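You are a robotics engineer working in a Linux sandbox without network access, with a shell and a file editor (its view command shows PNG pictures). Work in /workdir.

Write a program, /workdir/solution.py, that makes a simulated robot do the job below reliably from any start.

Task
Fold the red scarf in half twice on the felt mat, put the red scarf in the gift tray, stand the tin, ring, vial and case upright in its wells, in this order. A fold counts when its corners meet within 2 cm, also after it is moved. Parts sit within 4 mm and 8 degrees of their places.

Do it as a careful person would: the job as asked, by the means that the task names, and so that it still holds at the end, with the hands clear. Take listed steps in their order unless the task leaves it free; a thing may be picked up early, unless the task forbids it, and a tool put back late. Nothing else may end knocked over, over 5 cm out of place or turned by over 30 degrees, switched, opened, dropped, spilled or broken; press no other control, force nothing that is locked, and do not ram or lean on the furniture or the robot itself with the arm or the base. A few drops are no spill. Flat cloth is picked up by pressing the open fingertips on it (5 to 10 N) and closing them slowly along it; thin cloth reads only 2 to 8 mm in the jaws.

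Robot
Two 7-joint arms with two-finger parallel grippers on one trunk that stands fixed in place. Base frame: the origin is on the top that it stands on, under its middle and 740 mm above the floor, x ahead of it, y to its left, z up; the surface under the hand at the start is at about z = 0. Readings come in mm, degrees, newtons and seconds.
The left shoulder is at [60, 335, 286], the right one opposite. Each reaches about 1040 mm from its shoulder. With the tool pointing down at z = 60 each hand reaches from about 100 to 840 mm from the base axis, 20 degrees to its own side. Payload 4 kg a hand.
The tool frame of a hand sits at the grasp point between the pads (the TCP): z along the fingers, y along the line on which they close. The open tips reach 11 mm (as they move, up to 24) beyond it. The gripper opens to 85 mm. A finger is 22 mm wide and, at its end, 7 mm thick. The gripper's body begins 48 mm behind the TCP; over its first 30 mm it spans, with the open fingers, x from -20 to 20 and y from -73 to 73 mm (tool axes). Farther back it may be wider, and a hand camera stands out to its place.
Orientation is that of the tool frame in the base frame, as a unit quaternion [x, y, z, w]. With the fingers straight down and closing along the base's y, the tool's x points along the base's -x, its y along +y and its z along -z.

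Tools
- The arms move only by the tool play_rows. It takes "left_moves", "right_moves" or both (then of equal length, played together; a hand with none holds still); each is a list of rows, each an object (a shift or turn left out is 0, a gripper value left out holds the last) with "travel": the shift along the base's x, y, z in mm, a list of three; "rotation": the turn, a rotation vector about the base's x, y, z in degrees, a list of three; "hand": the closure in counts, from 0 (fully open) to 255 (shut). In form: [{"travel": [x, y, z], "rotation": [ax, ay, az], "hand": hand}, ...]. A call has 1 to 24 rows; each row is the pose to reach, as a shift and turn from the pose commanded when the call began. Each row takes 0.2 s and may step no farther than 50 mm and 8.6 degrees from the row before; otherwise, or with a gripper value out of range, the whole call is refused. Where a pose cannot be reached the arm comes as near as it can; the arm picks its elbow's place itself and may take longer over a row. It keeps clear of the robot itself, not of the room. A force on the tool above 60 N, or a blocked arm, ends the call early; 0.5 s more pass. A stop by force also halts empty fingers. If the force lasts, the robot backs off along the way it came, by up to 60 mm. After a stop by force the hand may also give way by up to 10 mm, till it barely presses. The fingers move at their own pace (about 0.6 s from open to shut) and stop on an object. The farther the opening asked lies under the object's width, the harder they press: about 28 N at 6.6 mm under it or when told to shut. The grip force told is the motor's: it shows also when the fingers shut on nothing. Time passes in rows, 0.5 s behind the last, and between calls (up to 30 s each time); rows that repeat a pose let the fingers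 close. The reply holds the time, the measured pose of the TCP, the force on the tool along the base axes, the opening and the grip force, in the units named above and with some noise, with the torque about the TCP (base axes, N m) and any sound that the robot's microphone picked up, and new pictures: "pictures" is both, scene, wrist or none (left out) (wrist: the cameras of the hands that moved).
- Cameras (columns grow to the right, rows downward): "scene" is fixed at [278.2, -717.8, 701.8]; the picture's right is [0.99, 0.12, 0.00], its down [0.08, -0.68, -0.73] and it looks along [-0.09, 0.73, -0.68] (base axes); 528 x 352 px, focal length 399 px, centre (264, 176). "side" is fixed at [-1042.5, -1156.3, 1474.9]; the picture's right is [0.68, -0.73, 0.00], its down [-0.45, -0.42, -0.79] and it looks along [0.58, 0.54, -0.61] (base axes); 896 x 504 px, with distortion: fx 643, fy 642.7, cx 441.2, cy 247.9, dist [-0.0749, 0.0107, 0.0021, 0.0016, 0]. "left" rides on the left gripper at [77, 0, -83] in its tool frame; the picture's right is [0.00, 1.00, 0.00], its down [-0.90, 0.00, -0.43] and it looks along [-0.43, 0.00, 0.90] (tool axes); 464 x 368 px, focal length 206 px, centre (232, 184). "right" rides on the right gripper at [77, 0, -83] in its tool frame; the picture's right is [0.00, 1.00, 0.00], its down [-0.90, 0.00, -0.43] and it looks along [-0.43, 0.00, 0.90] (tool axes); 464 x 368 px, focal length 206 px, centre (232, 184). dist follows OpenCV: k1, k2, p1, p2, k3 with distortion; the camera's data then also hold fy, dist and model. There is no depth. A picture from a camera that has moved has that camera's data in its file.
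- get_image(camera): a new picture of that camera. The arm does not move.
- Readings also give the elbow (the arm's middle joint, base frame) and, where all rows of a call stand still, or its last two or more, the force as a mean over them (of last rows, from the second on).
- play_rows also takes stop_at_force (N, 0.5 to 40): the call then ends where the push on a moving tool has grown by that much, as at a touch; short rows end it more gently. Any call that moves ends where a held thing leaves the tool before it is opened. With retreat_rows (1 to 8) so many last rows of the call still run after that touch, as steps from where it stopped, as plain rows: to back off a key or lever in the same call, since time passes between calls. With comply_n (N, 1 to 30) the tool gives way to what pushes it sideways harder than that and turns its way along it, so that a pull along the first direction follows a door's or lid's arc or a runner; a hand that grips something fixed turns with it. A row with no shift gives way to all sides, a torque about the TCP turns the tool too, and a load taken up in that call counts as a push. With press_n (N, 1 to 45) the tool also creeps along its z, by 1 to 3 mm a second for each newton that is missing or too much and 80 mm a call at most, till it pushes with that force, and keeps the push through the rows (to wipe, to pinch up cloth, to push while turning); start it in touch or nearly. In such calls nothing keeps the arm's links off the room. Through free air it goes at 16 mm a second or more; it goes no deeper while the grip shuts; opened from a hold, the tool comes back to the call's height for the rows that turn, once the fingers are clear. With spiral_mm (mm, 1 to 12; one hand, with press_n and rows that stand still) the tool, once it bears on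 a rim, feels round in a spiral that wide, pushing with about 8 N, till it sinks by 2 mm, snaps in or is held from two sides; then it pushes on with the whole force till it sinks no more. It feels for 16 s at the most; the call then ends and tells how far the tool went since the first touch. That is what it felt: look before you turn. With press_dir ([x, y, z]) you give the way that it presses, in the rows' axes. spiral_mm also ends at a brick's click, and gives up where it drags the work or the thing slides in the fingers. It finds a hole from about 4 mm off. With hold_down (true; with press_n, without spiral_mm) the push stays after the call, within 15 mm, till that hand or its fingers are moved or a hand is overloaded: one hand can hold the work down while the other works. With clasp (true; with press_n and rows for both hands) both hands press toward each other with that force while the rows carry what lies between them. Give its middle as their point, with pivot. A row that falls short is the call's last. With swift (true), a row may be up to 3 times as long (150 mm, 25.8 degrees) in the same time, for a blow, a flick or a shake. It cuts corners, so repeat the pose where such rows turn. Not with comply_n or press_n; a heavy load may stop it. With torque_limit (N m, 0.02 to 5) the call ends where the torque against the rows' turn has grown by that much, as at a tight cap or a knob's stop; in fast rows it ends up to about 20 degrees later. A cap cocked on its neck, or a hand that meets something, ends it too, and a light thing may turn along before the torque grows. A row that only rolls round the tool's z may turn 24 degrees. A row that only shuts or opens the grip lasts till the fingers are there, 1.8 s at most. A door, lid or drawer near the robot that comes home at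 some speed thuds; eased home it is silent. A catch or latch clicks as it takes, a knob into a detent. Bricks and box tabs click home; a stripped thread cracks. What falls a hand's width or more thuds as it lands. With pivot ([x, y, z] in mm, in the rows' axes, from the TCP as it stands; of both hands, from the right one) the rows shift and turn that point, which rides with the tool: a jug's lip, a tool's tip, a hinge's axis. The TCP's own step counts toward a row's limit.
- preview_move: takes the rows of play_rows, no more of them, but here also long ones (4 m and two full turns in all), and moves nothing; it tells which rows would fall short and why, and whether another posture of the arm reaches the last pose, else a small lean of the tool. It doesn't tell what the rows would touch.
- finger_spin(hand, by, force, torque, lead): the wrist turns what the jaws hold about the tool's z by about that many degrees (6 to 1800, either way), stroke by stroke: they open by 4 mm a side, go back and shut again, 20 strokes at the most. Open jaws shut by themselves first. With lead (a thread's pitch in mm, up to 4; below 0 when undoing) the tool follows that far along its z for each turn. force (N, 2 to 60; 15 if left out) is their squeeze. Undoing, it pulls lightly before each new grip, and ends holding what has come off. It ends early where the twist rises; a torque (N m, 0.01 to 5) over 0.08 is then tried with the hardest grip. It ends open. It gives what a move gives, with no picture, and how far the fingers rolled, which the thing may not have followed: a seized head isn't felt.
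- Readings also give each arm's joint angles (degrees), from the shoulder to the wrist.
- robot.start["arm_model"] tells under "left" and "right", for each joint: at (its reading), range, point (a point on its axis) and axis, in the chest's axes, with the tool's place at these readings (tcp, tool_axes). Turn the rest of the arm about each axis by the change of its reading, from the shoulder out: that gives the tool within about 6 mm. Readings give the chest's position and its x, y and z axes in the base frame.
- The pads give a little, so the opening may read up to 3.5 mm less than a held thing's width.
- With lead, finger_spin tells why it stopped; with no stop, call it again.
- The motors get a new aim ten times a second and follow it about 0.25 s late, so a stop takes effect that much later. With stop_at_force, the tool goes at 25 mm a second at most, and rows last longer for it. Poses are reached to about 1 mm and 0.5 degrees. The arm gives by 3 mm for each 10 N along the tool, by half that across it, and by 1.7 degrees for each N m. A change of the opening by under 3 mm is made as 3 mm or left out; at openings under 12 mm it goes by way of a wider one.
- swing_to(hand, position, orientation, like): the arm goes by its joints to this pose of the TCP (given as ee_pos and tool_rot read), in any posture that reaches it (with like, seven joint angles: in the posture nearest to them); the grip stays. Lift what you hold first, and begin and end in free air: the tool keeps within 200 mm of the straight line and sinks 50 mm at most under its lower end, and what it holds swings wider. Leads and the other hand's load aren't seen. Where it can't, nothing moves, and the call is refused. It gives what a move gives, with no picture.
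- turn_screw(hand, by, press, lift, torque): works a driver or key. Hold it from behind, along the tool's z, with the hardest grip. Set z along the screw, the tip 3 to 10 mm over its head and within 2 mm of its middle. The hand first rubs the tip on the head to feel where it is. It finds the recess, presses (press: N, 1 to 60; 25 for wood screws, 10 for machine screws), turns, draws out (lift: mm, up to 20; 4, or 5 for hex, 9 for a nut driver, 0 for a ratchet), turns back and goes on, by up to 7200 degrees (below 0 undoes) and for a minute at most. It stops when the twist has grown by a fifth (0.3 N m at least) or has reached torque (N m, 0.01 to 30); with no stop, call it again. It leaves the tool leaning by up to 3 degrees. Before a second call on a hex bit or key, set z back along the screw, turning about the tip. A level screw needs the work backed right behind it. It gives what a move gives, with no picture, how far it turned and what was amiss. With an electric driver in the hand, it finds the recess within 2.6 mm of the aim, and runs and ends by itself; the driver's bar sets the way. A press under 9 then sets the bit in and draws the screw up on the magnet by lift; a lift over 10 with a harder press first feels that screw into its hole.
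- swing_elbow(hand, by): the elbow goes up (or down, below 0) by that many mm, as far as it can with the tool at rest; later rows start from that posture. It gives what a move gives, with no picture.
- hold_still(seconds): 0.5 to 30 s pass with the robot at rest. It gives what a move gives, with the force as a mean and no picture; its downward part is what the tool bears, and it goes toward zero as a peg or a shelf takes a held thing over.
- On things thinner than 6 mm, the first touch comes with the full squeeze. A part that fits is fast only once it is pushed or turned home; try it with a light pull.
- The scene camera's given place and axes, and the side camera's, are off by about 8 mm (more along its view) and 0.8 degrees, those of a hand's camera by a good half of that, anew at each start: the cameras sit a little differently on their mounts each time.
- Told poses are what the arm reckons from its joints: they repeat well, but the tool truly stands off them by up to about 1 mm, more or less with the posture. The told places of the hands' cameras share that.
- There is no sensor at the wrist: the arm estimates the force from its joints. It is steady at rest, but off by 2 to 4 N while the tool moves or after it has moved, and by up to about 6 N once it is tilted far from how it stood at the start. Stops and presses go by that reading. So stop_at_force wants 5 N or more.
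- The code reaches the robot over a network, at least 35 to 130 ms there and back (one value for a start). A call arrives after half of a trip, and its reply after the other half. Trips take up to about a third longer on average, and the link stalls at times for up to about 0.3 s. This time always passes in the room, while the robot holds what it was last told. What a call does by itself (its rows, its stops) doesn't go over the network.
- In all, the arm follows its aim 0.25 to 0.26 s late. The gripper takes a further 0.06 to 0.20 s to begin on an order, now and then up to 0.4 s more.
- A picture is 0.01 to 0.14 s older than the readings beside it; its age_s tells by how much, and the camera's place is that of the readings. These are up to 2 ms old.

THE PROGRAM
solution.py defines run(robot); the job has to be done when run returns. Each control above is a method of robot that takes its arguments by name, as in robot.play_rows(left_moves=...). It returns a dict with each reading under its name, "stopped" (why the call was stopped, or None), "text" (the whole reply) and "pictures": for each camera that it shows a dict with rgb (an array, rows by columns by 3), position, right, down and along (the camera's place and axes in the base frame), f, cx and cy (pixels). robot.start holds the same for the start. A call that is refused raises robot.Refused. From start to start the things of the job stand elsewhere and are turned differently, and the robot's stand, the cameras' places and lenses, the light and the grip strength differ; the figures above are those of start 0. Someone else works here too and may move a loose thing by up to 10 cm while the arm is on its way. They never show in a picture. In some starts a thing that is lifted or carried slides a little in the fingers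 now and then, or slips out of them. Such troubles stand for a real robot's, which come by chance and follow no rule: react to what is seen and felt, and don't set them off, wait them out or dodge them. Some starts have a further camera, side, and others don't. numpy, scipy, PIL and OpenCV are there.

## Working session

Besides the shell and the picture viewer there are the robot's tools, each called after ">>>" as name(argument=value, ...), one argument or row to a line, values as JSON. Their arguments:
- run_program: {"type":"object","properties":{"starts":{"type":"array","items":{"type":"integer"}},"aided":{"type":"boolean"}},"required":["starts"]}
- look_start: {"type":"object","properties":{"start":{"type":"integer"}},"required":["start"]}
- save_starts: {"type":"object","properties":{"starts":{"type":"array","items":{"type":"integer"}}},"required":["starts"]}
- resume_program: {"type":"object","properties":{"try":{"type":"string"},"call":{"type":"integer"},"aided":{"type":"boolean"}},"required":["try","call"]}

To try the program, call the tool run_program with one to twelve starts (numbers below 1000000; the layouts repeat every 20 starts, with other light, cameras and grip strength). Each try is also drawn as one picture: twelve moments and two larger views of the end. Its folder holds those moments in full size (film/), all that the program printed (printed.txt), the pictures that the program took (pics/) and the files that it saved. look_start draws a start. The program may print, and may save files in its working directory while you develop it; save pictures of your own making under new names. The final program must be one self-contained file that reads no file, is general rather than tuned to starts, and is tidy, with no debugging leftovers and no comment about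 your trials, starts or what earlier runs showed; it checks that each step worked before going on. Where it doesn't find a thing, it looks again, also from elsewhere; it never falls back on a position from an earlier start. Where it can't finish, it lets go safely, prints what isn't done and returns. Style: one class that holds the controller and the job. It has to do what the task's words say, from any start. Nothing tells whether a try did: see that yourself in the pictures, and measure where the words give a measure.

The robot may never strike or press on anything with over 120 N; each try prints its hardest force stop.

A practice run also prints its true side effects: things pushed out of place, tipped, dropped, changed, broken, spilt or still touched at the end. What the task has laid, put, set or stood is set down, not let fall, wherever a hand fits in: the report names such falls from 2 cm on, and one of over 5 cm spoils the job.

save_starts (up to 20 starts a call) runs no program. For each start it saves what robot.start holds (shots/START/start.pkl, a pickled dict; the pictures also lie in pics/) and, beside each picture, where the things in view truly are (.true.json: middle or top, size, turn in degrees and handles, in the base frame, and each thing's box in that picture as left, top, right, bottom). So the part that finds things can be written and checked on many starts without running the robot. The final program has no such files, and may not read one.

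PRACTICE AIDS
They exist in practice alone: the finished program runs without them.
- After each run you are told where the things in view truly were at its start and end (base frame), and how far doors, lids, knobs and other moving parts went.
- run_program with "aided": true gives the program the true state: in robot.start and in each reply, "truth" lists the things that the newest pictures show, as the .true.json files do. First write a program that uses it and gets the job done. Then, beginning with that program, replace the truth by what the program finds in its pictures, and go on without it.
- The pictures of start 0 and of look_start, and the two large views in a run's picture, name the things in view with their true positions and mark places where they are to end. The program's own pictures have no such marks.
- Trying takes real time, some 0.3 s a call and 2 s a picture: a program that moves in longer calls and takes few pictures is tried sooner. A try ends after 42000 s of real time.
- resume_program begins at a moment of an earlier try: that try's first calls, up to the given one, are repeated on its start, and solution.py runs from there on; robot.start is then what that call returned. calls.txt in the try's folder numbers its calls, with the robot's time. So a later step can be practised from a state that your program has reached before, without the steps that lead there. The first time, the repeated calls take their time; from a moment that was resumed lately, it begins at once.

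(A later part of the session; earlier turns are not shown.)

```bash
cd /workdir; cat dev/p2_vision.py; cat dev/p4_parts.py
```

```text
    # ------------------------------------------------------------------ pictures

    @staticmethod
    def develop(picture):
        """A view: the picture's tones and the camera as the arm tells it."""
        rgb = np.asarray(picture["rgb"], np.float32)
        logs = np.log(cv2.GaussianBlur(rgb, (0, 0), 0.6) + 6)
        return {"tones": np.dstack([logs.mean(2), logs[..., 0] - logs[..., 1], logs[..., 2] - logs[..., 1]]),
                "redness": rgb[..., 0] - rgb[..., 1],
                "told": (np.array(picture["position"], float),
                         np.array([picture[k] for k in ("right", "down", "along")], float).T),
                "f": picture["f"], "centre": np.array([picture["cx"], picture["cy"]]) - 0.5}

    @staticmethod
    def mounted(view, mount):
        """The view with its camera corrected by a shift and a turn on its mount."""
        eye, axes = view["told"]
        return dict(view, eye=eye + axes @ mount[:3], axes=axes @ Rot.from_rotvec(np.radians(mount[3:])).as_matrix())

    def look(self, side):
        reply = self.rows({side: [{}]}, pictures="wrist")
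        return self.mounted(self.develop(reply["pictures"][side]), self.mount[side])

    @staticmethod
    def project(view, points):
        local = (points - view["eye"]) @ view["axes"]
        return view["f"] * local[..., :2] / np.maximum(local[..., 2:], 1e-3) + view["centre"]

    @staticmethod
    def ground(view, pixels, z):
        """Where the rays through these pixels meet the level z; rays that do not go down end far away."""
        rays = np.c_[(pixels - view["centre"]) / view["f"], np.ones(len(pixels))] @ view["axes"].T
        return view["eye"][:2] + rays[:, :2] * (z - view["eye"][2]) / np.minimum(rays[:, 2:], -1e-3)

    @staticmethod
    def sample(image, pixels):
        """Values between the pixels; NaN outside the picture."""
        if image.ndim == 3:
            return np.stack([Job.sample(image[..., k], pixels) for k in range(3)], -1)
        return map_coordinates(image, [pixels[..., 1], pixels[..., 0]], order=1, cval=np.nan)

    @staticmethod
    def heading(angle):
        return np.array([np.cos(np.radians(angle)), np.sin(np.radians(angle))])

    @staticmethod
    def bearing(vector):
        return float(np.degrees(np.arctan2(vector[1], vector[0])))

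    @staticmethod
    def turned(vectors, angle):
        c, s = Job.heading(angle)
        return np.asarray(vectors, float) @ np.array([[c, s], [-s, c]])

    # ------------------------------------------------------------------ seeing the scarf

    @staticmethod
    def cloth(view):
        """Mask of the largest red patch, with the dots of its pattern filled."""
        tones = view["tones"]
        red = ((tones[..., 1] > 0.65) & (tones[..., 2] > -0.25)).astype(np.uint8)
        red = cv2.morphologyEx(red, cv2.MORPH_CLOSE, np.ones((9, 9), np.uint8))
        patches = cv2.findContours(red, cv2.RETR_EXTERNAL, cv2.CHAIN_APPROX_NONE)[0]
        mask = np.zeros_like(red)
        if patches:
            cv2.drawContours(mask, [max(patches, key=cv2.contourArea)], 0, 1, -1)
        return mask

    def hem(self, view):
        """Pixels, to a fraction, at which the scarf borders on the mat."""
        contours = cv2.findContours(self.cloth(view), cv2.RETR_EXTERNAL, cv2.CHAIN_APPROX_NONE)[0]
        if not contours or len(contours[0]) < 40:
            return np.empty((0, 2))
        border = contours[0][:, 0].astype(float)
        along = np.roll(border, -4, 0) - np.roll(border, 4, 0)
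        outward = np.c_[-along[:, 1], along[:, 0]] / np.maximum(np.linalg.norm(along, axis=1), 1e-6)[:, None]
        probes = border[:, None] + np.arange(-3, 3.01, 0.5)[:, None] * outward[:, None]
        redness, tones = self.sample(view["redness"], probes), self.sample(view["tones"], probes)
        inner, outer = redness[:, :3].max(1), redness[:, -1]
        on_mat = ((tones[:, -1, 0] > tones[:, 0, 0] - 0.35) & (tones[:, -1, 1] < 0.25) & (tones[:, -1, 2] > -0.35)
                  & (inner - outer > 20))
        share = np.clip((redness - outer[:, None]) / np.maximum(inner - outer, 1)[:, None], 0, 1)
        return (border + (0.5 * share[:, 3:].sum(1) - 1.75)[:, None] * outward)[on_mat]

    def flat_scarf(self, views):
        """Rough middle and angle of the flat scarf, or None unless all of it shows."""
        points = np.vstack([self.ground(v, self.hem(v), MAT) for v in views]).astype(np.float32)
        if len(points) < 100:
            return None
        middle, size, angle = cv2.minAreaRect(points)
        if np.abs(np.array(size) - SCARF).max() > 30:
            return None
        return np.r_[middle, (angle + 45) % 90 - 45]

    def calibrate(self, views, square):
        """Finds the camera's mount and the scarf's square that agree best with its hem in all views."""
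        hems = [self.hem(v)[::2] for v in views]

        def misfit(x):
            points = np.vstack([self.ground(self.mounted(v, x[:6]), h, MAT) for v, h in zip(views, hems)])
            return np.r_[np.abs(self.turned(points - x[6:8], -x[8])).max(1) - x[9] / 2, x[:3] / 5, x[3:6] / 0.5]

        rough = least_squares(misfit, np.r_[np.zeros(6), square, SCARF], loss="soft_l1", f_scale=5)
        fine = least_squares(misfit, rough.x, loss="cauchy", f_scale=0.6)
        errors = np.split(np.abs(fine.fun[:-6]), np.cumsum([len(h) for h in hems])[:-1])
        return fine.x[:6], fine.x[6:9], max(np.percentile(e, 70) for e in errors if len(e))

    # ------------------------------------------------------------------ seeing rigid things
    # A thing is drawn as edge points: place, direction, and the mix of tones that rises by 1 to the right of it.

    @staticmethod
    def arc(radius, z, rise, middle=(0.0, 0.0), toward=0.0, span=360.0, count=32):
        angles = np.radians(toward + ((np.arange(count) + 0.5) / count - 0.5) * span)
        c, s = np.cos(angles), np.sin(angles)
        return np.c_[middle[0] + radius * c, middle[1] + radius * s, np.full(count, z), -s, c, np.zeros(count),
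                     np.tile(rise, (count, 1))]

    @staticmethod
    def stroke(start, end, rise, count=8):
        start, span = np.array(start, float), np.subtract(end, start)
        return np.c_[start + np.linspace(0.14, 0.86, count)[:, None] * span,
                     np.tile(np.r_[span / np.linalg.norm(span), rise], (count, 1))]

    def flanks(self, radius, height, toward, rise):
        """The two sides of an upright cylinder that is seen from this bearing; the tones rise inward."""
        flank = radius * self.heading(toward + 90)
        return np.vstack([self.stroke(np.r_[flank, height], np.r_[flank, 0], rise, 6),
                          self.stroke(np.r_[-flank, 0], np.r_[-flank, height], rise, 6)])

    def square(self, side, z, rises, middle=(0.0, 0.0)):
        corners = [np.r_[self.heading(90 * k - 45) * side / 2 ** 0.5 + middle, z] for k in range(5)]
        return np.vstack([self.stroke(a, b, rise, 10) for a, b, rise in zip(corners, corners[1:], rises)])

    def drawing(self, name, eye):
        """The edges of a thing, in its own frame, that a camera at eye sees."""
        if name == "tin":
            return np.vstack([self.arc(24.1, 25.0, -BLUE / 0.13 - LIGHT / 0.3), self.arc(20.5, 25.0, -RED / 0.08)])
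        near = self.bearing(eye)
        if name == "ring":
            return np.vstack([self.arc(10.55, 26.3, LIGHT / 0.3, count=24), self.flanks(16.2, 25, near, (RED - BLUE) / 0.1),
                              self.arc(15.2, 1.0, (BLUE - RED) / 0.15, toward=near, span=170, count=12),
                              self.arc(16.2, 25.0, (BLUE - RED) / 0.08, toward=near + 180, span=170, count=6)])
        if name == "vial":
            return np.vstack([self.arc(8.6, 31.3, (-RED - 0.2 * LIGHT) / 0.2, toward=near, span=130, count=16),
                              self.arc(9.85, 41.4, -LIGHT / 0.15, toward=near, span=170, count=12),
                              self.flanks(11.1, 30, near, -(RED + 0.2 * LIGHT) / 0.15)])
        if name == "case":
            walls = [eye[:2] @ self.heading(90 * k) > 22 + 0.05 * eye[2] for k in range(4)]
            return self.square(44.0, 29.0, [-LIGHT / 0.3 if shows else (RED - BLUE) / 0.35 for shows in walls])
        edges = [self.stroke((106, 41.4, INSERT_TOP), (-106, 41.4, INSERT_TOP), (LIGHT - RED) / 0.3, 24)]
        for part, (width, _, place) in PARTS.items():
            if part in self.done:
                seat = np.r_[place, 0, WELL_FLOOR, np.zeros(6)]
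                edges.append(self.drawing(part, eye - seat[:3]) + seat)
            elif part == self.astray:
                continue
            elif part == "case":
                edges.append(self.square(width + 2, INSERT_TOP, [LIGHT / 0.12] * 4, (place, 0)))
            else:
                edges.append(self.arc(width / 2 + 1, INSERT_TOP, LIGHT / 0.12, (place, 0)))
        return np.vstack(edges)

    @staticmethod
    def attitude(pose):
        return Rot.from_euler("zyx", pose[:2:-1], degrees=True)

    def seen_edges(self, view, name, pose):
        return self.drawing(name, self.attitude(pose).inv().apply(view["eye"] - pose[:3]))

    def imaged(self, view, edges, pose):
        """Pixels of the edge points of a thing at this pose, and the normals there."""
        turn = self.attitude(pose).as_matrix().T
        points = edges[:, :3] @ turn + pose[:3]
        pixels = self.project(view, points)
        along = self.project(view, points + 0.5 * edges[:, 3:6] @ turn) - pixels
        return pixels, np.c_[-along[:, 1], along[:, 0]] / np.maximum(np.linalg.norm(along, axis=1), 1e-9)[:, None]

    def contrast(self, view, edges, pixels, normals):
        step = self.sample(view["tones"], pixels + normals) - self.sample(view["tones"], pixels - normals)
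        return np.nan_to_num((step * edges[:, 6:]).sum(-1))

    def snap(self, view, name, pose, reach):
        """Slides a thing's drawing over the picture by up to reach pixels; gives the best pose and its support."""
        edges = self.seen_edges(view, name, pose)
        pixels, normals = self.imaged(view, edges, pose)
        grid = np.arange(-reach, reach + 0.1, max(1.0, reach / 8))
        shifts = np.stack(np.meshgrid(grid, grid), -1).reshape(-1, 2)
        support = np.clip(self.contrast(view, edges, pixels + shifts[:, None], normals), -1, 1).mean(1)
        level = pose[2] + edges[:, 2].mean()
        anchor = self.project(view, np.r_[pose[:2], level])
        place = self.ground(view, anchor + shifts[[support.argmax()]], level)[0]
        return np.r_[place, pose[2:]], support.max()

    def fit(self, views, name, pose, free=None, reaches=(4, 2)):
        """Draws a thing onto the nearest edges in the views; gives its pose and the share of it that shows."""
        pose = np.array(pose, float)
        free = list(free or ((0, 1, 5) if name in ("case", "insert") else (0, 1)))
        for reach in reaches:
            matches = []
            for view in views:
                edges = self.seen_edges(view, name, pose)
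                pixels, normals = self.imaged(view, edges, pose)
                steps = np.arange(-reach - 0.5, reach + 0.51, 0.5)
                rise = self.contrast(view, edges, pixels + steps[:, None, None] * normals, normals)
                best = (rise * np.exp(-0.5 * (steps[:, None] / reach) ** 2))[1:-1].argmax(0) + 1
                before, peak, after = (rise[best + k, np.arange(len(best))] for k in (-1, 0, 1))
                nudge = np.clip(0.25 * (after - before) / np.maximum(2 * peak - before - after, 1e-6), -0.5, 0.5)
                matches.append((view, edges, pixels + (steps[best] + nudge)[:, None] * normals, normals,
                                np.sqrt(np.clip(peak, 0, 1))))

            def misfit(change, start=pose, matches=matches):
                trial = start.copy()
                trial[free] += change
                return np.concatenate([((self.imaged(v, e, trial)[0] - found) * n).sum(1) * weight
                                       for v, e, found, n, weight in matches] + [change / 100])

            pose[free] += least_squares(misfit, np.zeros(len(free)), loss="cauchy", f_scale=reach / 5).x
        rises = [self.contrast(v, e, *self.imaged(v, e, pose)) for v, e, *_ in matches]
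        return pose, float(np.clip(np.concatenate(rises), -1, 1).mean())

    def find_insert(self, view):
        """Pose of the purple insert, its y toward the tray's bay, or None."""
        tones = view["tones"]
        purple = ((tones[..., 1] > 0.17) & (tones[..., 1] < 0.55) & (tones[..., 2] > 0.11)).astype(np.uint8)
        purple = cv2.morphologyEx(purple, cv2.MORPH_OPEN, np.ones((3, 3), np.uint8))
        for patch in cv2.findContours(purple, cv2.RETR_EXTERNAL, cv2.CHAIN_APPROX_NONE)[0]:
            points = self.ground(view, patch[:, 0].astype(float), INSERT_TOP).astype(np.float32)
            middle, size, angle = cv2.minAreaRect(points)
            if 180 < max(size) < 230 and 50 < min(size) < 100:
                angle += 90 * (size[1] > size[0])
                starts = [self.snap(view, "insert", np.r_[middle, 0, 0, 0, (a + 180) % 360 - 180], 8)[0]
                          for a in (angle, angle + 180)]
                pose, support = max((self.fit([view], "insert", p) for p in starts), key=lambda found: found[1])
                if support > 0.35:
                    return pose
        return None

    def in_tray_frame(self, point):
        return self.turned(point[:2] - self.insert[:2], -self.insert[5])

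    def on_table(self, place):
        """Whether a part could stand here: round the tray, clear of it and of the robot's posts."""
        x, y = self.in_tray_frame(place)
        return (abs(x) < 450 and -300 < y < 260 and not (abs(x) < 115 and -50 < y < 262)
                and min(np.linalg.norm(place - post[:2]) for post in (self.chest, self.shoulder["right"])) > 60)

    def blobs(self, view, name, level):
        """Places, on this level, of the patches that have a part's colour and size; the clearest first."""
        tone, size, _, reds, blues = CUES[name]
        size *= view["f"] / (view["eye"][2] - level)
        cue = (view["tones"] @ tone).astype(np.float32)
        peaks = cv2.GaussianBlur(cue, (0, 0), 0.5 * size) - cv2.GaussianBlur(cue, (0, 0), 1.2 * size)
        _, red, blue = cv2.split(cv2.GaussianBlur(view["tones"], (0, 0), 1.0))
        tinted = (reds[0] < red) & (red < reds[1]) & (blues[0] < blue) & (blue < blues[1])
        rows, columns = np.nonzero((peaks == maximum_filter(peaks, 7)) & (peaks > 0.02) & tinted)
        return self.ground(view, np.c_[columns, rows][np.argsort(-peaks[rows, columns])].astype(float), level)

    def find_part(self, view, name, allowed):
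        """Pose and support of the likeliest upright part at the places on the table that are allowed."""
        reach = round(12 * view["f"] / (view["eye"][2] - CUES[name][2]))
        yaws = range(0, 90, 10) if name == "case" else (0,)
        places = [place for place in self.blobs(view, name, CUES[name][2]) if self.on_table(place) and allowed(place)]
        starts = [self.snap(view, name, np.r_[place, 0, 0, 0, yaw], reach)
                  for place in places[:36 // len(yaws)] for yaw in yaws]
        fits = [self.fit([view], name, pose) for pose, _ in sorted(starts, key=lambda start: -start[1])[:3]]
        return max(fits, key=lambda found: found[1], default=(None, 0.0))
    # ------------------------------------------------------------------ handling the parts

    def well(self, name):
        return self.insert[:2] + self.turned([PARTS[name][2], 0], self.insert[5])

    def study_wells(self):
        """Measures the insert from two sides and notes which parts stand in their wells. Gives the views."""
        for _ in range(3):
            self.rise("right", 130.0)
            above = self.within("right", self.insert[:2] + self.turned([10, 0], self.insert[5]), 240, 640)
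            views = [self.view_from("right", above, 130.0, yaw + self.insert[5]) for yaw in (270, 180)]
            if all(views):
                pose, support = self.fit(views, "insert", self.snap(views[0], "insert", self.insert, 12)[0])
                if support > 0.45:
                    self.insert = pose
                    seated = [name for name in PARTS if name in self.done + [self.astray] and self.seated(name, views)]
                    self.done = [step for step in self.done if step not in PARTS] + seated
                    return views
            self.find_tray()
        raise RuntimeError("the wells cannot be made out")

    def seated(self, name, views):
        """Whether a part stands on the floor of its well."""
        home = np.r_[self.well(name), WELL_FLOOR, 0, 0, self.insert[5]]
        pose, support = self.fit(views, name, home, free=(0, 1, 2), reaches=(4, 3, 2))
        self.report(name, home, pose, support)
        return support > 0.6 and np.linalg.norm(pose[:2] - home[:2]) < 3.5 and pose[2] < WELL_FLOOR + 3.6

    def report(self, *args):
        pass

    def search(self, name, mistaken):
        """Looks at the table round the tray, from one place after the other, until the part seems to show."""
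        def fresh(place):
            return all(np.linalg.norm(place - other) > 25 for other in mistaken)

        self.rise("right", 200.0)
        best = LIKELY
        for offset in ((120, -70), (-60, -110), (260, -110), (60, 90), (-200, -80), (330, 60)):
            point = self.within("right", self.insert[:2] + self.turned(offset, self.insert[5]), 320, 600)
            view = np.linalg.norm(point) > 230 and self.view_from(
                "right", point, 330.0, 180.0 + self.bearing(point - self.shoulder["right"][:2]))
            if not view:
                continue
            for other in PARTS:
                if other not in self.done:
                    pose, support = self.find_part(view, other, fresh)
                    if support > (best if other == name else SURE[other] + 0.1):
                        self.loose[other], best = pose, support if other == name else best
            if best > SURE[name] + 0.1:
                break
        return name in self.loose

    def holding(self, name, foot, yaw, tilt):
        """The pose of the hand that holds a part with its foot here: the fingers leave its lowest 10 mm free."""
        rot = self.tool(yaw, tilt)
        c, s = self.heading(abs(tilt))
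        return foot + (10.5 + 11 * s + 8 * c) * UP - (self.tip(PARTS[name][0]) - 8) * rot.apply(UP), rot

    def crowding(self, name, pos, rot):
        """How near the open hand comes to the other parts, the tray and the robot's own posts; 0 when clear."""
        half = PARTS[name][0] / 2 + OPEN_BY / 2 + 4
        balls = np.array([[x, s * half, 14, 5] for x in (-7, 7) for s in (-1, 1)]
                         + [[0, s * 55, -62, 24] for s in (-1, 1)] + [[84, s * 12, -86, 16] for s in (-1, 1)], float)
        spots = pos + rot.apply(balls[:, :3])
        posts = [(pose[:2], PARTS[other][0] * (0.7 if other == "case" else 0.5), PARTS[other][1])
                 for other, pose in self.loose.items() if other != name]
        posts += [(self.shoulder["right"][:2], 55, 400), (self.chest[:2], 60, 900)]
        gaps = [np.maximum(np.linalg.norm(spots[:, :2] - place, axis=1) - radius, spots[:, 2] - top)
                for place, radius, top in posts]
        x, y = self.turned(spots[:, :2] - self.insert[:2], -self.insert[5]).T
        gaps.append(np.max([np.abs(x) - 109, np.abs(y - 107) - 150, spots[:, 2] - 30], 0))
        return float(np.clip(10 + balls[:, 3] - np.min(gaps, 0), 0, None).sum())

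    def plan(self, name, pose, ruled_out):
        """Yaw at the part, yaw at the well and the tilt kept between them, so that the part stays upright."""
        def awkward(foot, yaw, tilt):
            pos, rot = self.holding(name, foot, yaw, tilt)
            twist = (yaw - self.bearing(self.wrist("right", pos, rot))) % 360
            return 10 * (self.strain("right", pos, rot) + max(0, abs(twist - 180) - 160))

        seat = np.r_[self.well(name), WELL_FLOOR]
        plans = []
        for tilt in range(0, 37, 3):
            drop = min((self.insert[5] + a for a in (180, 0)), key=lambda yaw: awkward(seat, yaw, tilt))
            for yaw in (pose[5] + np.arange(0, 360, 90) if name == "case" else np.arange(0, 360, 15)):
                if all(abs((yaw - other + 180) % 360 - 180) > 20 for other in ruled_out):
                    cost = (tilt + awkward(seat, drop, tilt) + awkward(pose[:3], yaw, tilt)
                            + 3 * self.crowding(name, *self.holding(name, pose[:3], yaw, tilt))
                            + 6 * abs(self.heading(yaw - self.insert[5])[0]) + 0.01 * abs(yaw % 360 - 200))
                    plans.append((cost, yaw, drop, tilt))
        if not plans:
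            raise RuntimeError(f"the hand cannot get at the {name}")
        return min(plans)[1:]

    def approach(self, name):
        """Comes down over a part, look by look, following it if it is moved. Gives the grasp that fits, or None."""
        mistaken, ruled_out, plan, planned, level = [], [], None, None, 0
        for _ in range(24):
            if name not in self.loose and not self.search(name, mistaken):
                return None
            pose = self.loose[name]
            if plan is None or np.linalg.norm(pose[:2] - planned[:2]) > 8:
                plan, planned, level = self.plan(name, pose, ruled_out), pose, 0
            yaw, drop, tilt = plan
            yaw += (pose[5] - planned[5] + 45) % 90 - 45
            pos, rot = self.holding(name, pose[:3], yaw, tilt)
            if level == len(HOVERS):
                return pose, yaw, drop, tilt
            self.rise("right", pos[2] + HOVERS[level])
            if not self.travel("right", pos + HOVERS[level] * UP, rot, grip=PARTS[name][0] + OPEN_BY):
                ruled_out.append(yaw)
                plan = None
                continue
            seen, support = self.find_part(self.look("right"), name, lambda place: np.linalg.norm(place - pose[:2]) < 130)
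            self.report(name, pose, seen, support)
            if support < SURE[name]:
                mistaken += [pose[:2]] * (level == 0)
                del self.loose[name]
                plan, ruled_out = None, []
                continue
            self.loose[name] = seen
            level += np.linalg.norm(seen[:2] - pose[:2]) < (8 if level == 0 else 2.5)
        return None

    def holds(self, name):
        return abs(self.width("right") - PARTS[name][0] + 1.5) < 3.5 and self.now["right_grip_force"] > 6

    def in_hand(self, name, foot, turn):
        """Measures how far the held part has slid down. Gives its foot in the tool's frame; None if gone or askew."""
        view, rot = self.look("right"), self.ori("right")
        if not self.holds(name):
            return None
        expected = np.r_[self.pos("right") + rot.apply(foot), 0, 0, self.bearing(rot.apply([0, 1, 0])) + turn]
        pose, support = max((self.fit([view], name, expected - [0, 0, slid, 0, 0, 0], free=(2,))
                             for slid in (0, 4, 8, 12)), key=lambda found: found[1])
        self.report(name, expected, pose, support)
        return rot.inv().apply(pose[:3] - self.pos("right")) if support > 0.3 else None

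    def set_down(self):
        """Lowers the hand until what it holds, or a finger, bears on something, and lets go."""
        if self.now["right_grip_force"] > 6 and self.width("right") > 10:
            self.move({"right": [np.r_[self.pos("right")[:2], 22.0]]}, step=4.0, stop_at_force=6.0)
        self.grip(["right"], self.width("right") + 7)
        self.move({"right": [self.pos("right") + 30 * UP]}, step=10.0)

    def pick(self, name, pose, yaw, tilt):
        """Grips a part and lifts it. Gives its foot in the tool's frame, or None."""
        width = PARTS[name][0]
        pos, rot = self.holding(name, pose[:3], yaw, tilt)
        self.move({"right": [(pos + (HOVERS[-1] - 4) * UP, rot)]})
        if self.move({"right": [(pos, rot)]}, step=6.0, stop_at_force=8.0):
            self.grip(["right"], width - 9)
            if self.holds(name):
                foot = self.ori("right").inv().apply(pose[:3] - self.pos("right")) * (1, 0, 1)
                self.move({"right": [pos + CARRY * UP]}, step=12.0)
                held = self.in_hand(name, foot, 0.0)
                if held is not None and np.linalg.norm(held - foot) < 4:
                    return foot
                self.set_down()
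        self.grip(["right"], width + OPEN_BY)
        return None

    def carry(self, name, foot, place, rot):
        """Takes the held part over a place, as low as the things on its way allow. Tells whether it arrives."""
        way = np.array([pos[:2] for pos, _ in self.orbit("right", np.r_[place, CARRY] - rot.apply(foot), rot, 20.0)])
        tops = [CARRY - 12]
        for other, (width, height, _) in PARTS.items():
            at = self.well(other) if other in self.done else self.loose.get(other, way[0])[:2]
            if other != name and np.linalg.norm(way - at, axis=1).min() < 0.7 * (width + PARTS[name][0]) + 15:
                tops.append(height + WELL_FLOOR * (other in self.done))
        goal = np.r_[place, max(tops) + 12] - rot.apply(foot)
        self.rise("right", goal[2])
        return self.move({"right": self.orbit("right", goal, rot, 20.0)}) and self.holds(name)

    def seat(self, name, foot, rot):
        """Sets the part that is held over its well into it, and lets go."""
        def hand(z):
            return np.r_[self.well(name), z] - rot.apply(foot), rot

        self.move({"right": [hand(INSERT_TOP + 20)]}, step=12.0)
        held = self.in_hand(name, foot, 0.0)
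        if held is not None and np.linalg.norm(held - foot) > 3:
            foot = held
        if self.holds(name):
            self.move({"right": [hand(INSERT_TOP + 6)]}, step=12.0)
            self.move({"right": [hand(WELL_FLOOR - 1.5)]}, step=2.0, stop_at_force=6.0)
        if self.holds(name) and self.pos("right")[2] > hand(INSERT_TOP - 3)[0][2]:
            self.rows({"right": [{}] * 3}, press_n=10.0, press_dir=[0, 0, -1], spiral_mm=4.0)
        clear = np.r_[self.turned([0, max(0.0, PARTS[name][0] - 32) / 9], self.insert[5]), 0.5]     # of the tray's wall
        self.rows({"right": [{"hand": self.counts(PARTS[name][0] + 5), "travel": clear.tolist()}] * 3})
        self.move({"right": [self.pos("right") + 36 * UP]}, step=9.0)

    def stand(self, name, views):
        """One try at standing a part in its well."""
        grasp = self.approach(name)
        if grasp is None:
            raise RuntimeError(f"the {name} is not in sight")
        pose, yaw, drop, tilt = grasp
        foot = self.pick(name, pose, yaw, tilt)
        if foot is None:
            return
        self.astray, rot = name, self.tool(drop, tilt)
        del self.loose[name]
        if self.carry(name, foot, self.well(name), rot):
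            self.seat(name, foot, rot)
        else:
            self.set_down()

    def stand_parts(self):
        for _ in range(14):
            views = self.study_wells()
            waiting = [name for name in PARTS if name not in self.done]
            if not waiting:
                return
            self.stand(waiting[0], views)
        raise RuntimeError("the parts do not stay in their wells")

    # ------------------------------------------------------------------ the job

    def let_go(self):
        """Sets down whatever a hand still holds, opens the jaws and lifts the hands."""
        for side in SIDES:
            try:
                if self.now[side + "_grip_force"] > 5 and self.width(side) > 0.25:
                    self.move({side: [np.r_[self.pos(side)[:2], 30.0]]}, step=10.0, stop_at_force=8.0)
                self.grip([side], min(85.0, self.width(side) + 25))
                self.rise(side, 200.0)
            except self.robot.Refused as refusal:
                print(f"The {side} hand could not be cleared: {refusal}")

    def work(self):
        try:
            self.survey()
            crease, angle = self.fold_once()
            self.done.append("first fold")
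            corner = self.fold_again(crease, angle)
            self.done.append("second fold")
            self.stow_scarf(corner, angle)
            self.done.append("scarf in the tray")
            self.stand_parts()
            self.rise("right", 220.0)
            print("The scarf lies folded in the tray and the four parts stand in their wells.")
        except (RuntimeError, self.robot.Refused) as trouble:
            self.let_go()
            missing = [step for step in ("first fold", "second fold", "scarf in the tray", *PARTS)
                       if step not in self.done]
            print(f"Stopped: {trouble}. Not done: {', '.join(missing)}.")


def run(robot):
    Job(robot).work()
```

```bash
cd /workdir; cat dev/wrap.py; cat solution.py; cat dev/build.py; cat cl.sh pl.sh lg.py
```

```text
"""Logging subclass for practice runs; the truth is only written down, never used."""
import os,time,pickle,sys,traceback,numpy as np
from PIL import Image
import core
from core import *
_f=open('log.txt','w')
def log(*a): _f.write(' '.join(str(x) for x in a)+'\n'); _f.flush()
import re
START=int((re.findall(r'start(\d+)',os.getcwd()) or [0])[-1])
def ri(v): return str(np.round(np.array(v,float)).astype(int).tolist()).replace(' ','')
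def r1(v): return str(np.round(np.array(v,float),1).tolist()).replace(' ','')
NAMES=dict(tin='hair pin tin',ring='wooden scarf ring',vial='glitter vial',case='brooch case')
SKIP={'call','rows','follow','move','press','grip','travel','round_shoulder','swing','rise','view_from','look','carry_cloth','<listcomp>','<dictcomp>','<genexpr>'}
class W(Job):
    n=0
    def __init__(s,robot):
        super().__init__(robot); s.truth={}; s.note(robot.start); s.last={}
    def note(s,o):
        for x in o.get('truth',[]) or []: s.truth[x['name']+('_top' if 'top' in x else '')]=dict(x,n=s.n)
    def tag(s):
        f=sys._getframe(2)
        while f.f_code.co_name in SKIP: f=f.f_back
        return f.f_code.co_name
    def call(s,name,**k):
        t=time.time(); s.n+=1; tag=s.tag()
        try: o=super().call(name,**k)
        except s.robot.Refused as e:
            log(f'[{s.n} {tag} {name}] REFUSED',e); raise
        line=f"[{s.n} {tag} {name.replace('play_rows','')}] r{time.time()-t:.0f} t={o.get('clock')}"
        for h in SIDES:
            if h+'_moves' in k or k.get('hand')==h: line+=f" {h[0]}{r1(o[h+'_ee_pos'])} F{ri(o[h+'_contact_force'])} w{o[h+'_width']} g{o[h+'_grip_force']:.0f} q{ri(o[h+'_joint angles'])}"
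        s.note(o)
        for x in o.get('truth',[]) or []:
            if x['name']=='red scarf': d=f" S{ri(x['own_corners'])} top{x['top_z']:.0f} op{x['lies_open']}"
            elif x['name'] in NAMES.values() or (x['name']=='gift tray' and 'centre' in x): d=f" {x['name'].split()[-1]}{ri(x['centre'])}y{x['yaw']:.0f}t{x['tilt']:.0f}"
            else: continue
            if s.last.get(x['name'])!=d: line+=d; s.last[x['name']]=d
        log(line,*[l for l in o['text'].split('\n') if not l.startswith(('clock','left_','right_','chest','left joints allow','right joints allow','left mean','right mean','picture'))])
        for cam,p in (o.get('pictures') or {}).items():
            f=f'v{s.n:03d}_{tag}_{cam}'; Image.fromarray(np.asarray(p['rgb'],np.uint8)).save(f+'.png')
            pickle.dump({**{a:b for a,b in p.items() if a!='rgb'},'ee':o.get(cam+'_ee_pos'),'rot':o.get(cam+'_tool_rot'),'w':o.get(cam+'_width'),'truth':s.truth,'mount':s.mount.get(cam),'insert':s.insert,'done':list(s.done),'astray':s.astray},open(f+'.pkl','wb'))
        return o
    def corners(s): return np.array(s.truth['red scarf']['own_corners']) if 'red scarf' in s.truth else None
    def spread(s,name,ref=None):
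        C=s.corners()
        if C is None: return
        t=s.truth['red scarf']; D=max(np.linalg.norm(C[i]-C[j]) for i in range(4) for j in range(i))
        log('R',name,ri(C[:,:2]-(C[:,:2].mean(0) if ref is None else ref)),'z',ri(C[:,2]),'max',round(D),'top',round(t['top_z']),'op',t['lies_open'])
    def study_scarf(s,side,views):
        super().study_scarf(side,views); log('R scarf',side,r1(s.scarf[side]),'mount',r1(s.mount[side]))
    def ridge(s,h,o):
        r=super().ridge(h,o); log('R ridge',h,round(r,1),s.width(h)); return r
    def pinch(s,spots,*a):
        log('R var',s.strength['left'],s.strength['right']); super().pinch(spots,*a); log('R pinch',[s.width(h) for h in spots],'g',[s.now[h+'_grip_force'] for h in spots])
    def plough(s,st):
        super().plough(st); s.spread('plough',np.array(st[-1][:2]))
    def left_behind(s,spot):
        r=super().left_behind(spot); s.spread(f'lifted {int(r)} w{s.width("right")}'); return r
    def report_bay(s,x,y): log('R bay',ri([x.min(),x.max(),y.min()-BAY,y.max()-BAY]))
    def cloth_only(s):
        try:
            s.survey(); O,a=s.fold_once(); s.stow_scarf(s.fold_again(O,a),a)
        except (RuntimeError,s.robot.Refused) as e: s.let_go(); print(e)
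    def fold_once(s):
        O,a=super().fold_once(); C=s.corners()
        if C is not None: log('R lay1',ri(C[:,:2]-O),'d',ri((C[0]-C[3])[:2]),ri((C[1]-C[2])[:2]))
        return O,a
    def flip_shift(s,far,near,*a):
        r=super().flip_shift(far,near,*a); log('R seen',r1(far),r1(near),'shift',r1(r)); return r
    def fold_again(s,*a):
        r=super().fold_again(*a); s.spread('flip',r); return r
    def stow_scarf(s,*a):
        try: super().stow_scarf(*a)
        finally: s.spread('tray')
    def study_wells(s):
        v=super().study_wells(); tr=s.truth.get('gift tray'); out=[]
        for name in PARTS:
            t=s.truth.get(NAMES[name])
            if t and tr and (name in s.done or name==s.astray): out.append(f"{name}{'+' if name in s.done else '-'}{ri(np.array(t['centre'])-np.r_[tr['centre'][:2]+s.turned([PARTS[name][2],-107],tr['yaw']+90),8+PARTS[name][1]/2])}t{t['tilt']:.0f}")
        log('R wells',r1(s.insert[[0,1,5]]),*out); return v
    def plan(s,name,*a):
        r=super().plan(name,*a); log('R plan',name,ri(a[0][:2]),ri(r)); return r
    def report(s,name,expected,pose,support):
        t=s.truth.get(NAMES[name])
        log('R',sys._getframe(1).f_code.co_name,name,'seen',r1((pose-expected)[:3]) if pose is not None else None,round(support,2),*(['true',r1(np.array(t['centre'])-[0,0,PARTS[name][1]/2]-expected[:3]),'tilt',t['tilt']] if t else []))
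    def let_go(s):
        log('R FAIL',traceback.format_exc().strip().split('\n')[-1]); super().let_go()
    def parts_only(s):
        try:
            s.survey(); s.stand_parts()
            s.rise('right',220.)
        except (RuntimeError,s.robot.Refused) as e: s.let_go(); print(e)
import sys; sys.path.insert(0,'/workdir/dev')
from exp6 import *
P=[0,22,42,48,35,14,0]
V={83:dict(path=TAUT,prof=[0,35,58,58,35,14,0],lead=20),84:dict(path=TAUT,prof=P,lead=42),85:dict(path=BASE,prof=P,lead=20),86:dict(path=TAUT,prof=P,lead=20,k=.5)}
def run(robot):
    flip(resumed(robot),name=f'{START} {RUN}',**V[RUN])
import glob,os
d=os.path.dirname(os.path.abspath(__file__))
open(d+'/core.py','w').write(''.join(open(f).read() for f in sorted(glob.glob(d+'/p[0-9]_*.py'))))
python3 lg.py $1 '^R (var|ridge|pinch|lay1|flip|lifted|bay|tray|FAIL)' | sed 's/ op 0.*//; s/^R //; s/^lay1 .* d /lay1 /; s/RuntimeError: //; s/ g \[.*//' | awk '/^==/{printf "\n%s",$2; next} /^(var|pinch|lay1)/{$1=""; printf "%s;",$0; next} /^ridge/{printf " %s%s",substr($2,1,1),$3; next} /^bay/{printf " %s",$0; next} {printf "\n   %s",$0}'; echo
for f in runs/$1_start*/log.txt; do s=${f#*start}; s=${s%/*}; echo "$s: $(grep -c '^R plan' $f) plans $(grep -c ' search \].* t=' $f) search $(grep -c 'left the tool' $f) slips $(grep -c spiral $f) spiral; $(grep '^R wells' $f | head -1 | cut -d' ' -f3) $(grep '^R wells' $f | tail -1 | cut -d' ' -f3-) $(grep -E 'FAIL|REFUSED' $f | cut -c1-120)"; done
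import sys,re,glob
run=sys.argv[1]; pat=sys.argv[2] if len(sys.argv)>2 else '.'; only=sys.argv[3:] 
for f in sorted(glob.glob(f'runs/{run}_start*/log.txt'),key=lambda f:int(f.split('start')[1].split('/')[0])):
    st=f.split('start')[1].split('/')[0]
    if only and st not in only: continue
    print('==',st)
    for l in open(f):
        if re.search(pat,l): print(re.sub(r' r\d+ t=[\d.]+','',re.sub(r' q\[[^\]]*\]','',l.rstrip()))[:330])
```

```bash
cd /workdir; for r in 077 078 079 080 081 082 083 084 085 086; do for f in runs/${r}_start*/log.txt; do grep '^R' $f; grep -o 'S\[\[.*\]\] top[0-9]*' $f | sed -n '1p;$p'; done; done; python3 lg.py 057 '^R (seen|lay1)'
```

```text
R 31 rel pre [-8,4] C0 [155,-182,5] C3-C0 [-2,2,-1] d1 [3,4] top 29.0 w 25.7
S[[458,286,3],[469,-74,3],[473,-78,4],[466,282,3]] top25
S[[465,-82,5],[472,-70,3],[475,-73,4],[463,-80,4]] top29
R 32 rel pre [-4,2] C0 [160,-183,5] C3-C0 [-10,-2,-1] d1 [3,4] top 25.0 w 25.6
S[[468,282,3],[470,-78,3],[474,-80,4],[472,280,4]] top24
S[[470,-83,5],[473,-74,3],[476,-76,4],[460,-85,4]] top25
R 34 rel pre [0,3] C0 [159,-184,4] C3-C0 [-6,-1,0] d1 [3,6] top 24.0 w 25.6
S[[469,283,3],[471,-77,3],[471,-80,4],[469,280,4]] top24
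S[[469,-84,4],[474,-71,3],[474,-75,4],[463,-85,4]] top24
R 22 rel pre [-10,6] C0 [159,-181,4] C3-C0 [-1,7,0] d1 [3,4] top 26.0 w 25.5
S[[458,314,3],[469,-46,3],[469,-52,4],[468,308,3]] top25
S[[469,-54,4],[472,-42,3],[471,-49,3],[468,-47,4]] top26
R 29 rel pre [-9,5] C0 [160,-184,4] C3-C0 [-5,4,0] d1 [3,4] top 27.0 w 25.7
S[[459,200,3],[472,-160,3],[473,-165,4],[468,195,3]] top24
S[[470,-171,4],[475,-156,3],[474,-162,3],[465,-167,4]] top27
R 39 rel pre [-9,9] C0 [155,-185,4] C3-C0 [-16,-4,0] d1 [3,3] top 25.0 w 25.5
S[[461,287,3],[470,-73,4],[467,-82,4],[470,278,4]] top24
S[[466,-85,4],[473,-70,4],[468,-79,4],[450,-89,4]] top25
R 39 83 rel pre [-9,9] C0 [158,-181,5] C3-C0 [-1,8,-1] d1 [3,4] top 24.0 w 25.5
S[[461,287,3],[470,-73,4],[467,-82,4],[470,278,4]] top24
S[[469,-81,5],[473,-69,4],[468,-79,4],[468,-73,4]] top24
R 39 84 rel pre [-9,9] C0 [160,-182,5] C3-C0 [-4,5,-1] d1 [3,3] top 26.0 w 25.5
S[[461,287,3],[470,-73,4],[467,-82,4],[470,278,4]] top24
S[[471,-82,5],[473,-70,3],[467,-81,4],[467,-77,4]] top26
R 39 85 rel pre [-9,9] C0 [156,-185,5] C3-C0 [-2,6,-1] d1 [-1,-1] top 24.0 w 25.5
S[[461,287,3],[470,-73,4],[467,-82,4],[470,278,4]] top24
S[[467,-85,5],[469,-74,3],[465,-84,4],[465,-79,4]] top24
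R 39 86 rel pre [-9,9] C0 [154,-182,5] C3-C0 [-6,3,-1] d1 [2,3] top 29.0 w 25.5
S[[461,287,3],[470,-73,4],[467,-82,4],[470,278,4]] top24
S[[465,-82,5],[472,-70,3],[468,-80,4],[459,-79,4]] top29
== 22
R lay1 [[148,186],[159,-174],[159,-180],[158,180]] d [-10,6] [0,6]
R seen [156.7,185.1] [157.9,-179.0] shift [2.9,5.6]
== 24
R lay1 [[158,182],[157,-178],[161,-180],[158,180]] d [0,2] [-4,2]
R seen [158.2,178.8] [159.7,-181.1] shift [3.2,-1.4]
== 26
R lay1 [[149,187],[160,-174],[161,-180],[160,181]] d [-11,6] [-1,6]
R seen [158.9,184.8] [160.9,-179.1] shift [3.6,4.5]
== 29
R lay1 [[149,187],[161,-173],[163,-178],[158,182]] d [-9,5] [-2,5]
R seen [157.3,184.1] [160.6,-177.6] shift [4.6,4.2]
== 31
R lay1 [[148,186],[158,-175],[163,-178],[156,182]] d [-8,4] [-5,3]
R seen [155.2,183.6] [161.1,-176.4] shift [6.7,2.6]
== 32
R lay1 [[158,182],[160,-178],[163,-180],[162,180]] d [-4,2] [-3,2]
R seen [161.3,180.9] [162.9,-179.7] shift [3.3,1.2]
== 33
R lay1 [[151,184],[158,-177],[160,-182],[161,178]] d [-10,6] [-2,5]
R seen [159.4,180.4] [156.9,-180.5] shift [-0.0,3.5]
== 34
R lay1 [[159,183],[160,-177],[161,-180],[159,180]] d [0,3] [-1,3]
R seen [158.3,182.1] [160.3,-179.4] shift [3.6,2.2]
== 35
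R lay1 [[157,182],[159,-178],[161,-183],[162,177]] d [-5,5] [-2,5]
R seen [158.9,182.0] [160.3,-181.5] shift [3.1,0.9]
== 36
R lay1 [[147,184],[148,-176],[161,-179],[156,180]] d [-9,4] [-13,3]
R seen [155.6,182.2] [160.1,-178.7] shift [5.6,0.8]
== 38
R lay1 [[159,179],[150,-182],[159,-183],[161,177]] d [-2,2] [-9,1]
R seen [159.2,178.0] [158.8,-181.8] shift [1.7,-1.1]
== 39
R lay1 [[151,187],[159,-174],[157,-183],[160,178]] d [-9,9] [2,9]
R seen [159.7,183.6] [158.3,-181.8] shift [0.9,4.0]
```

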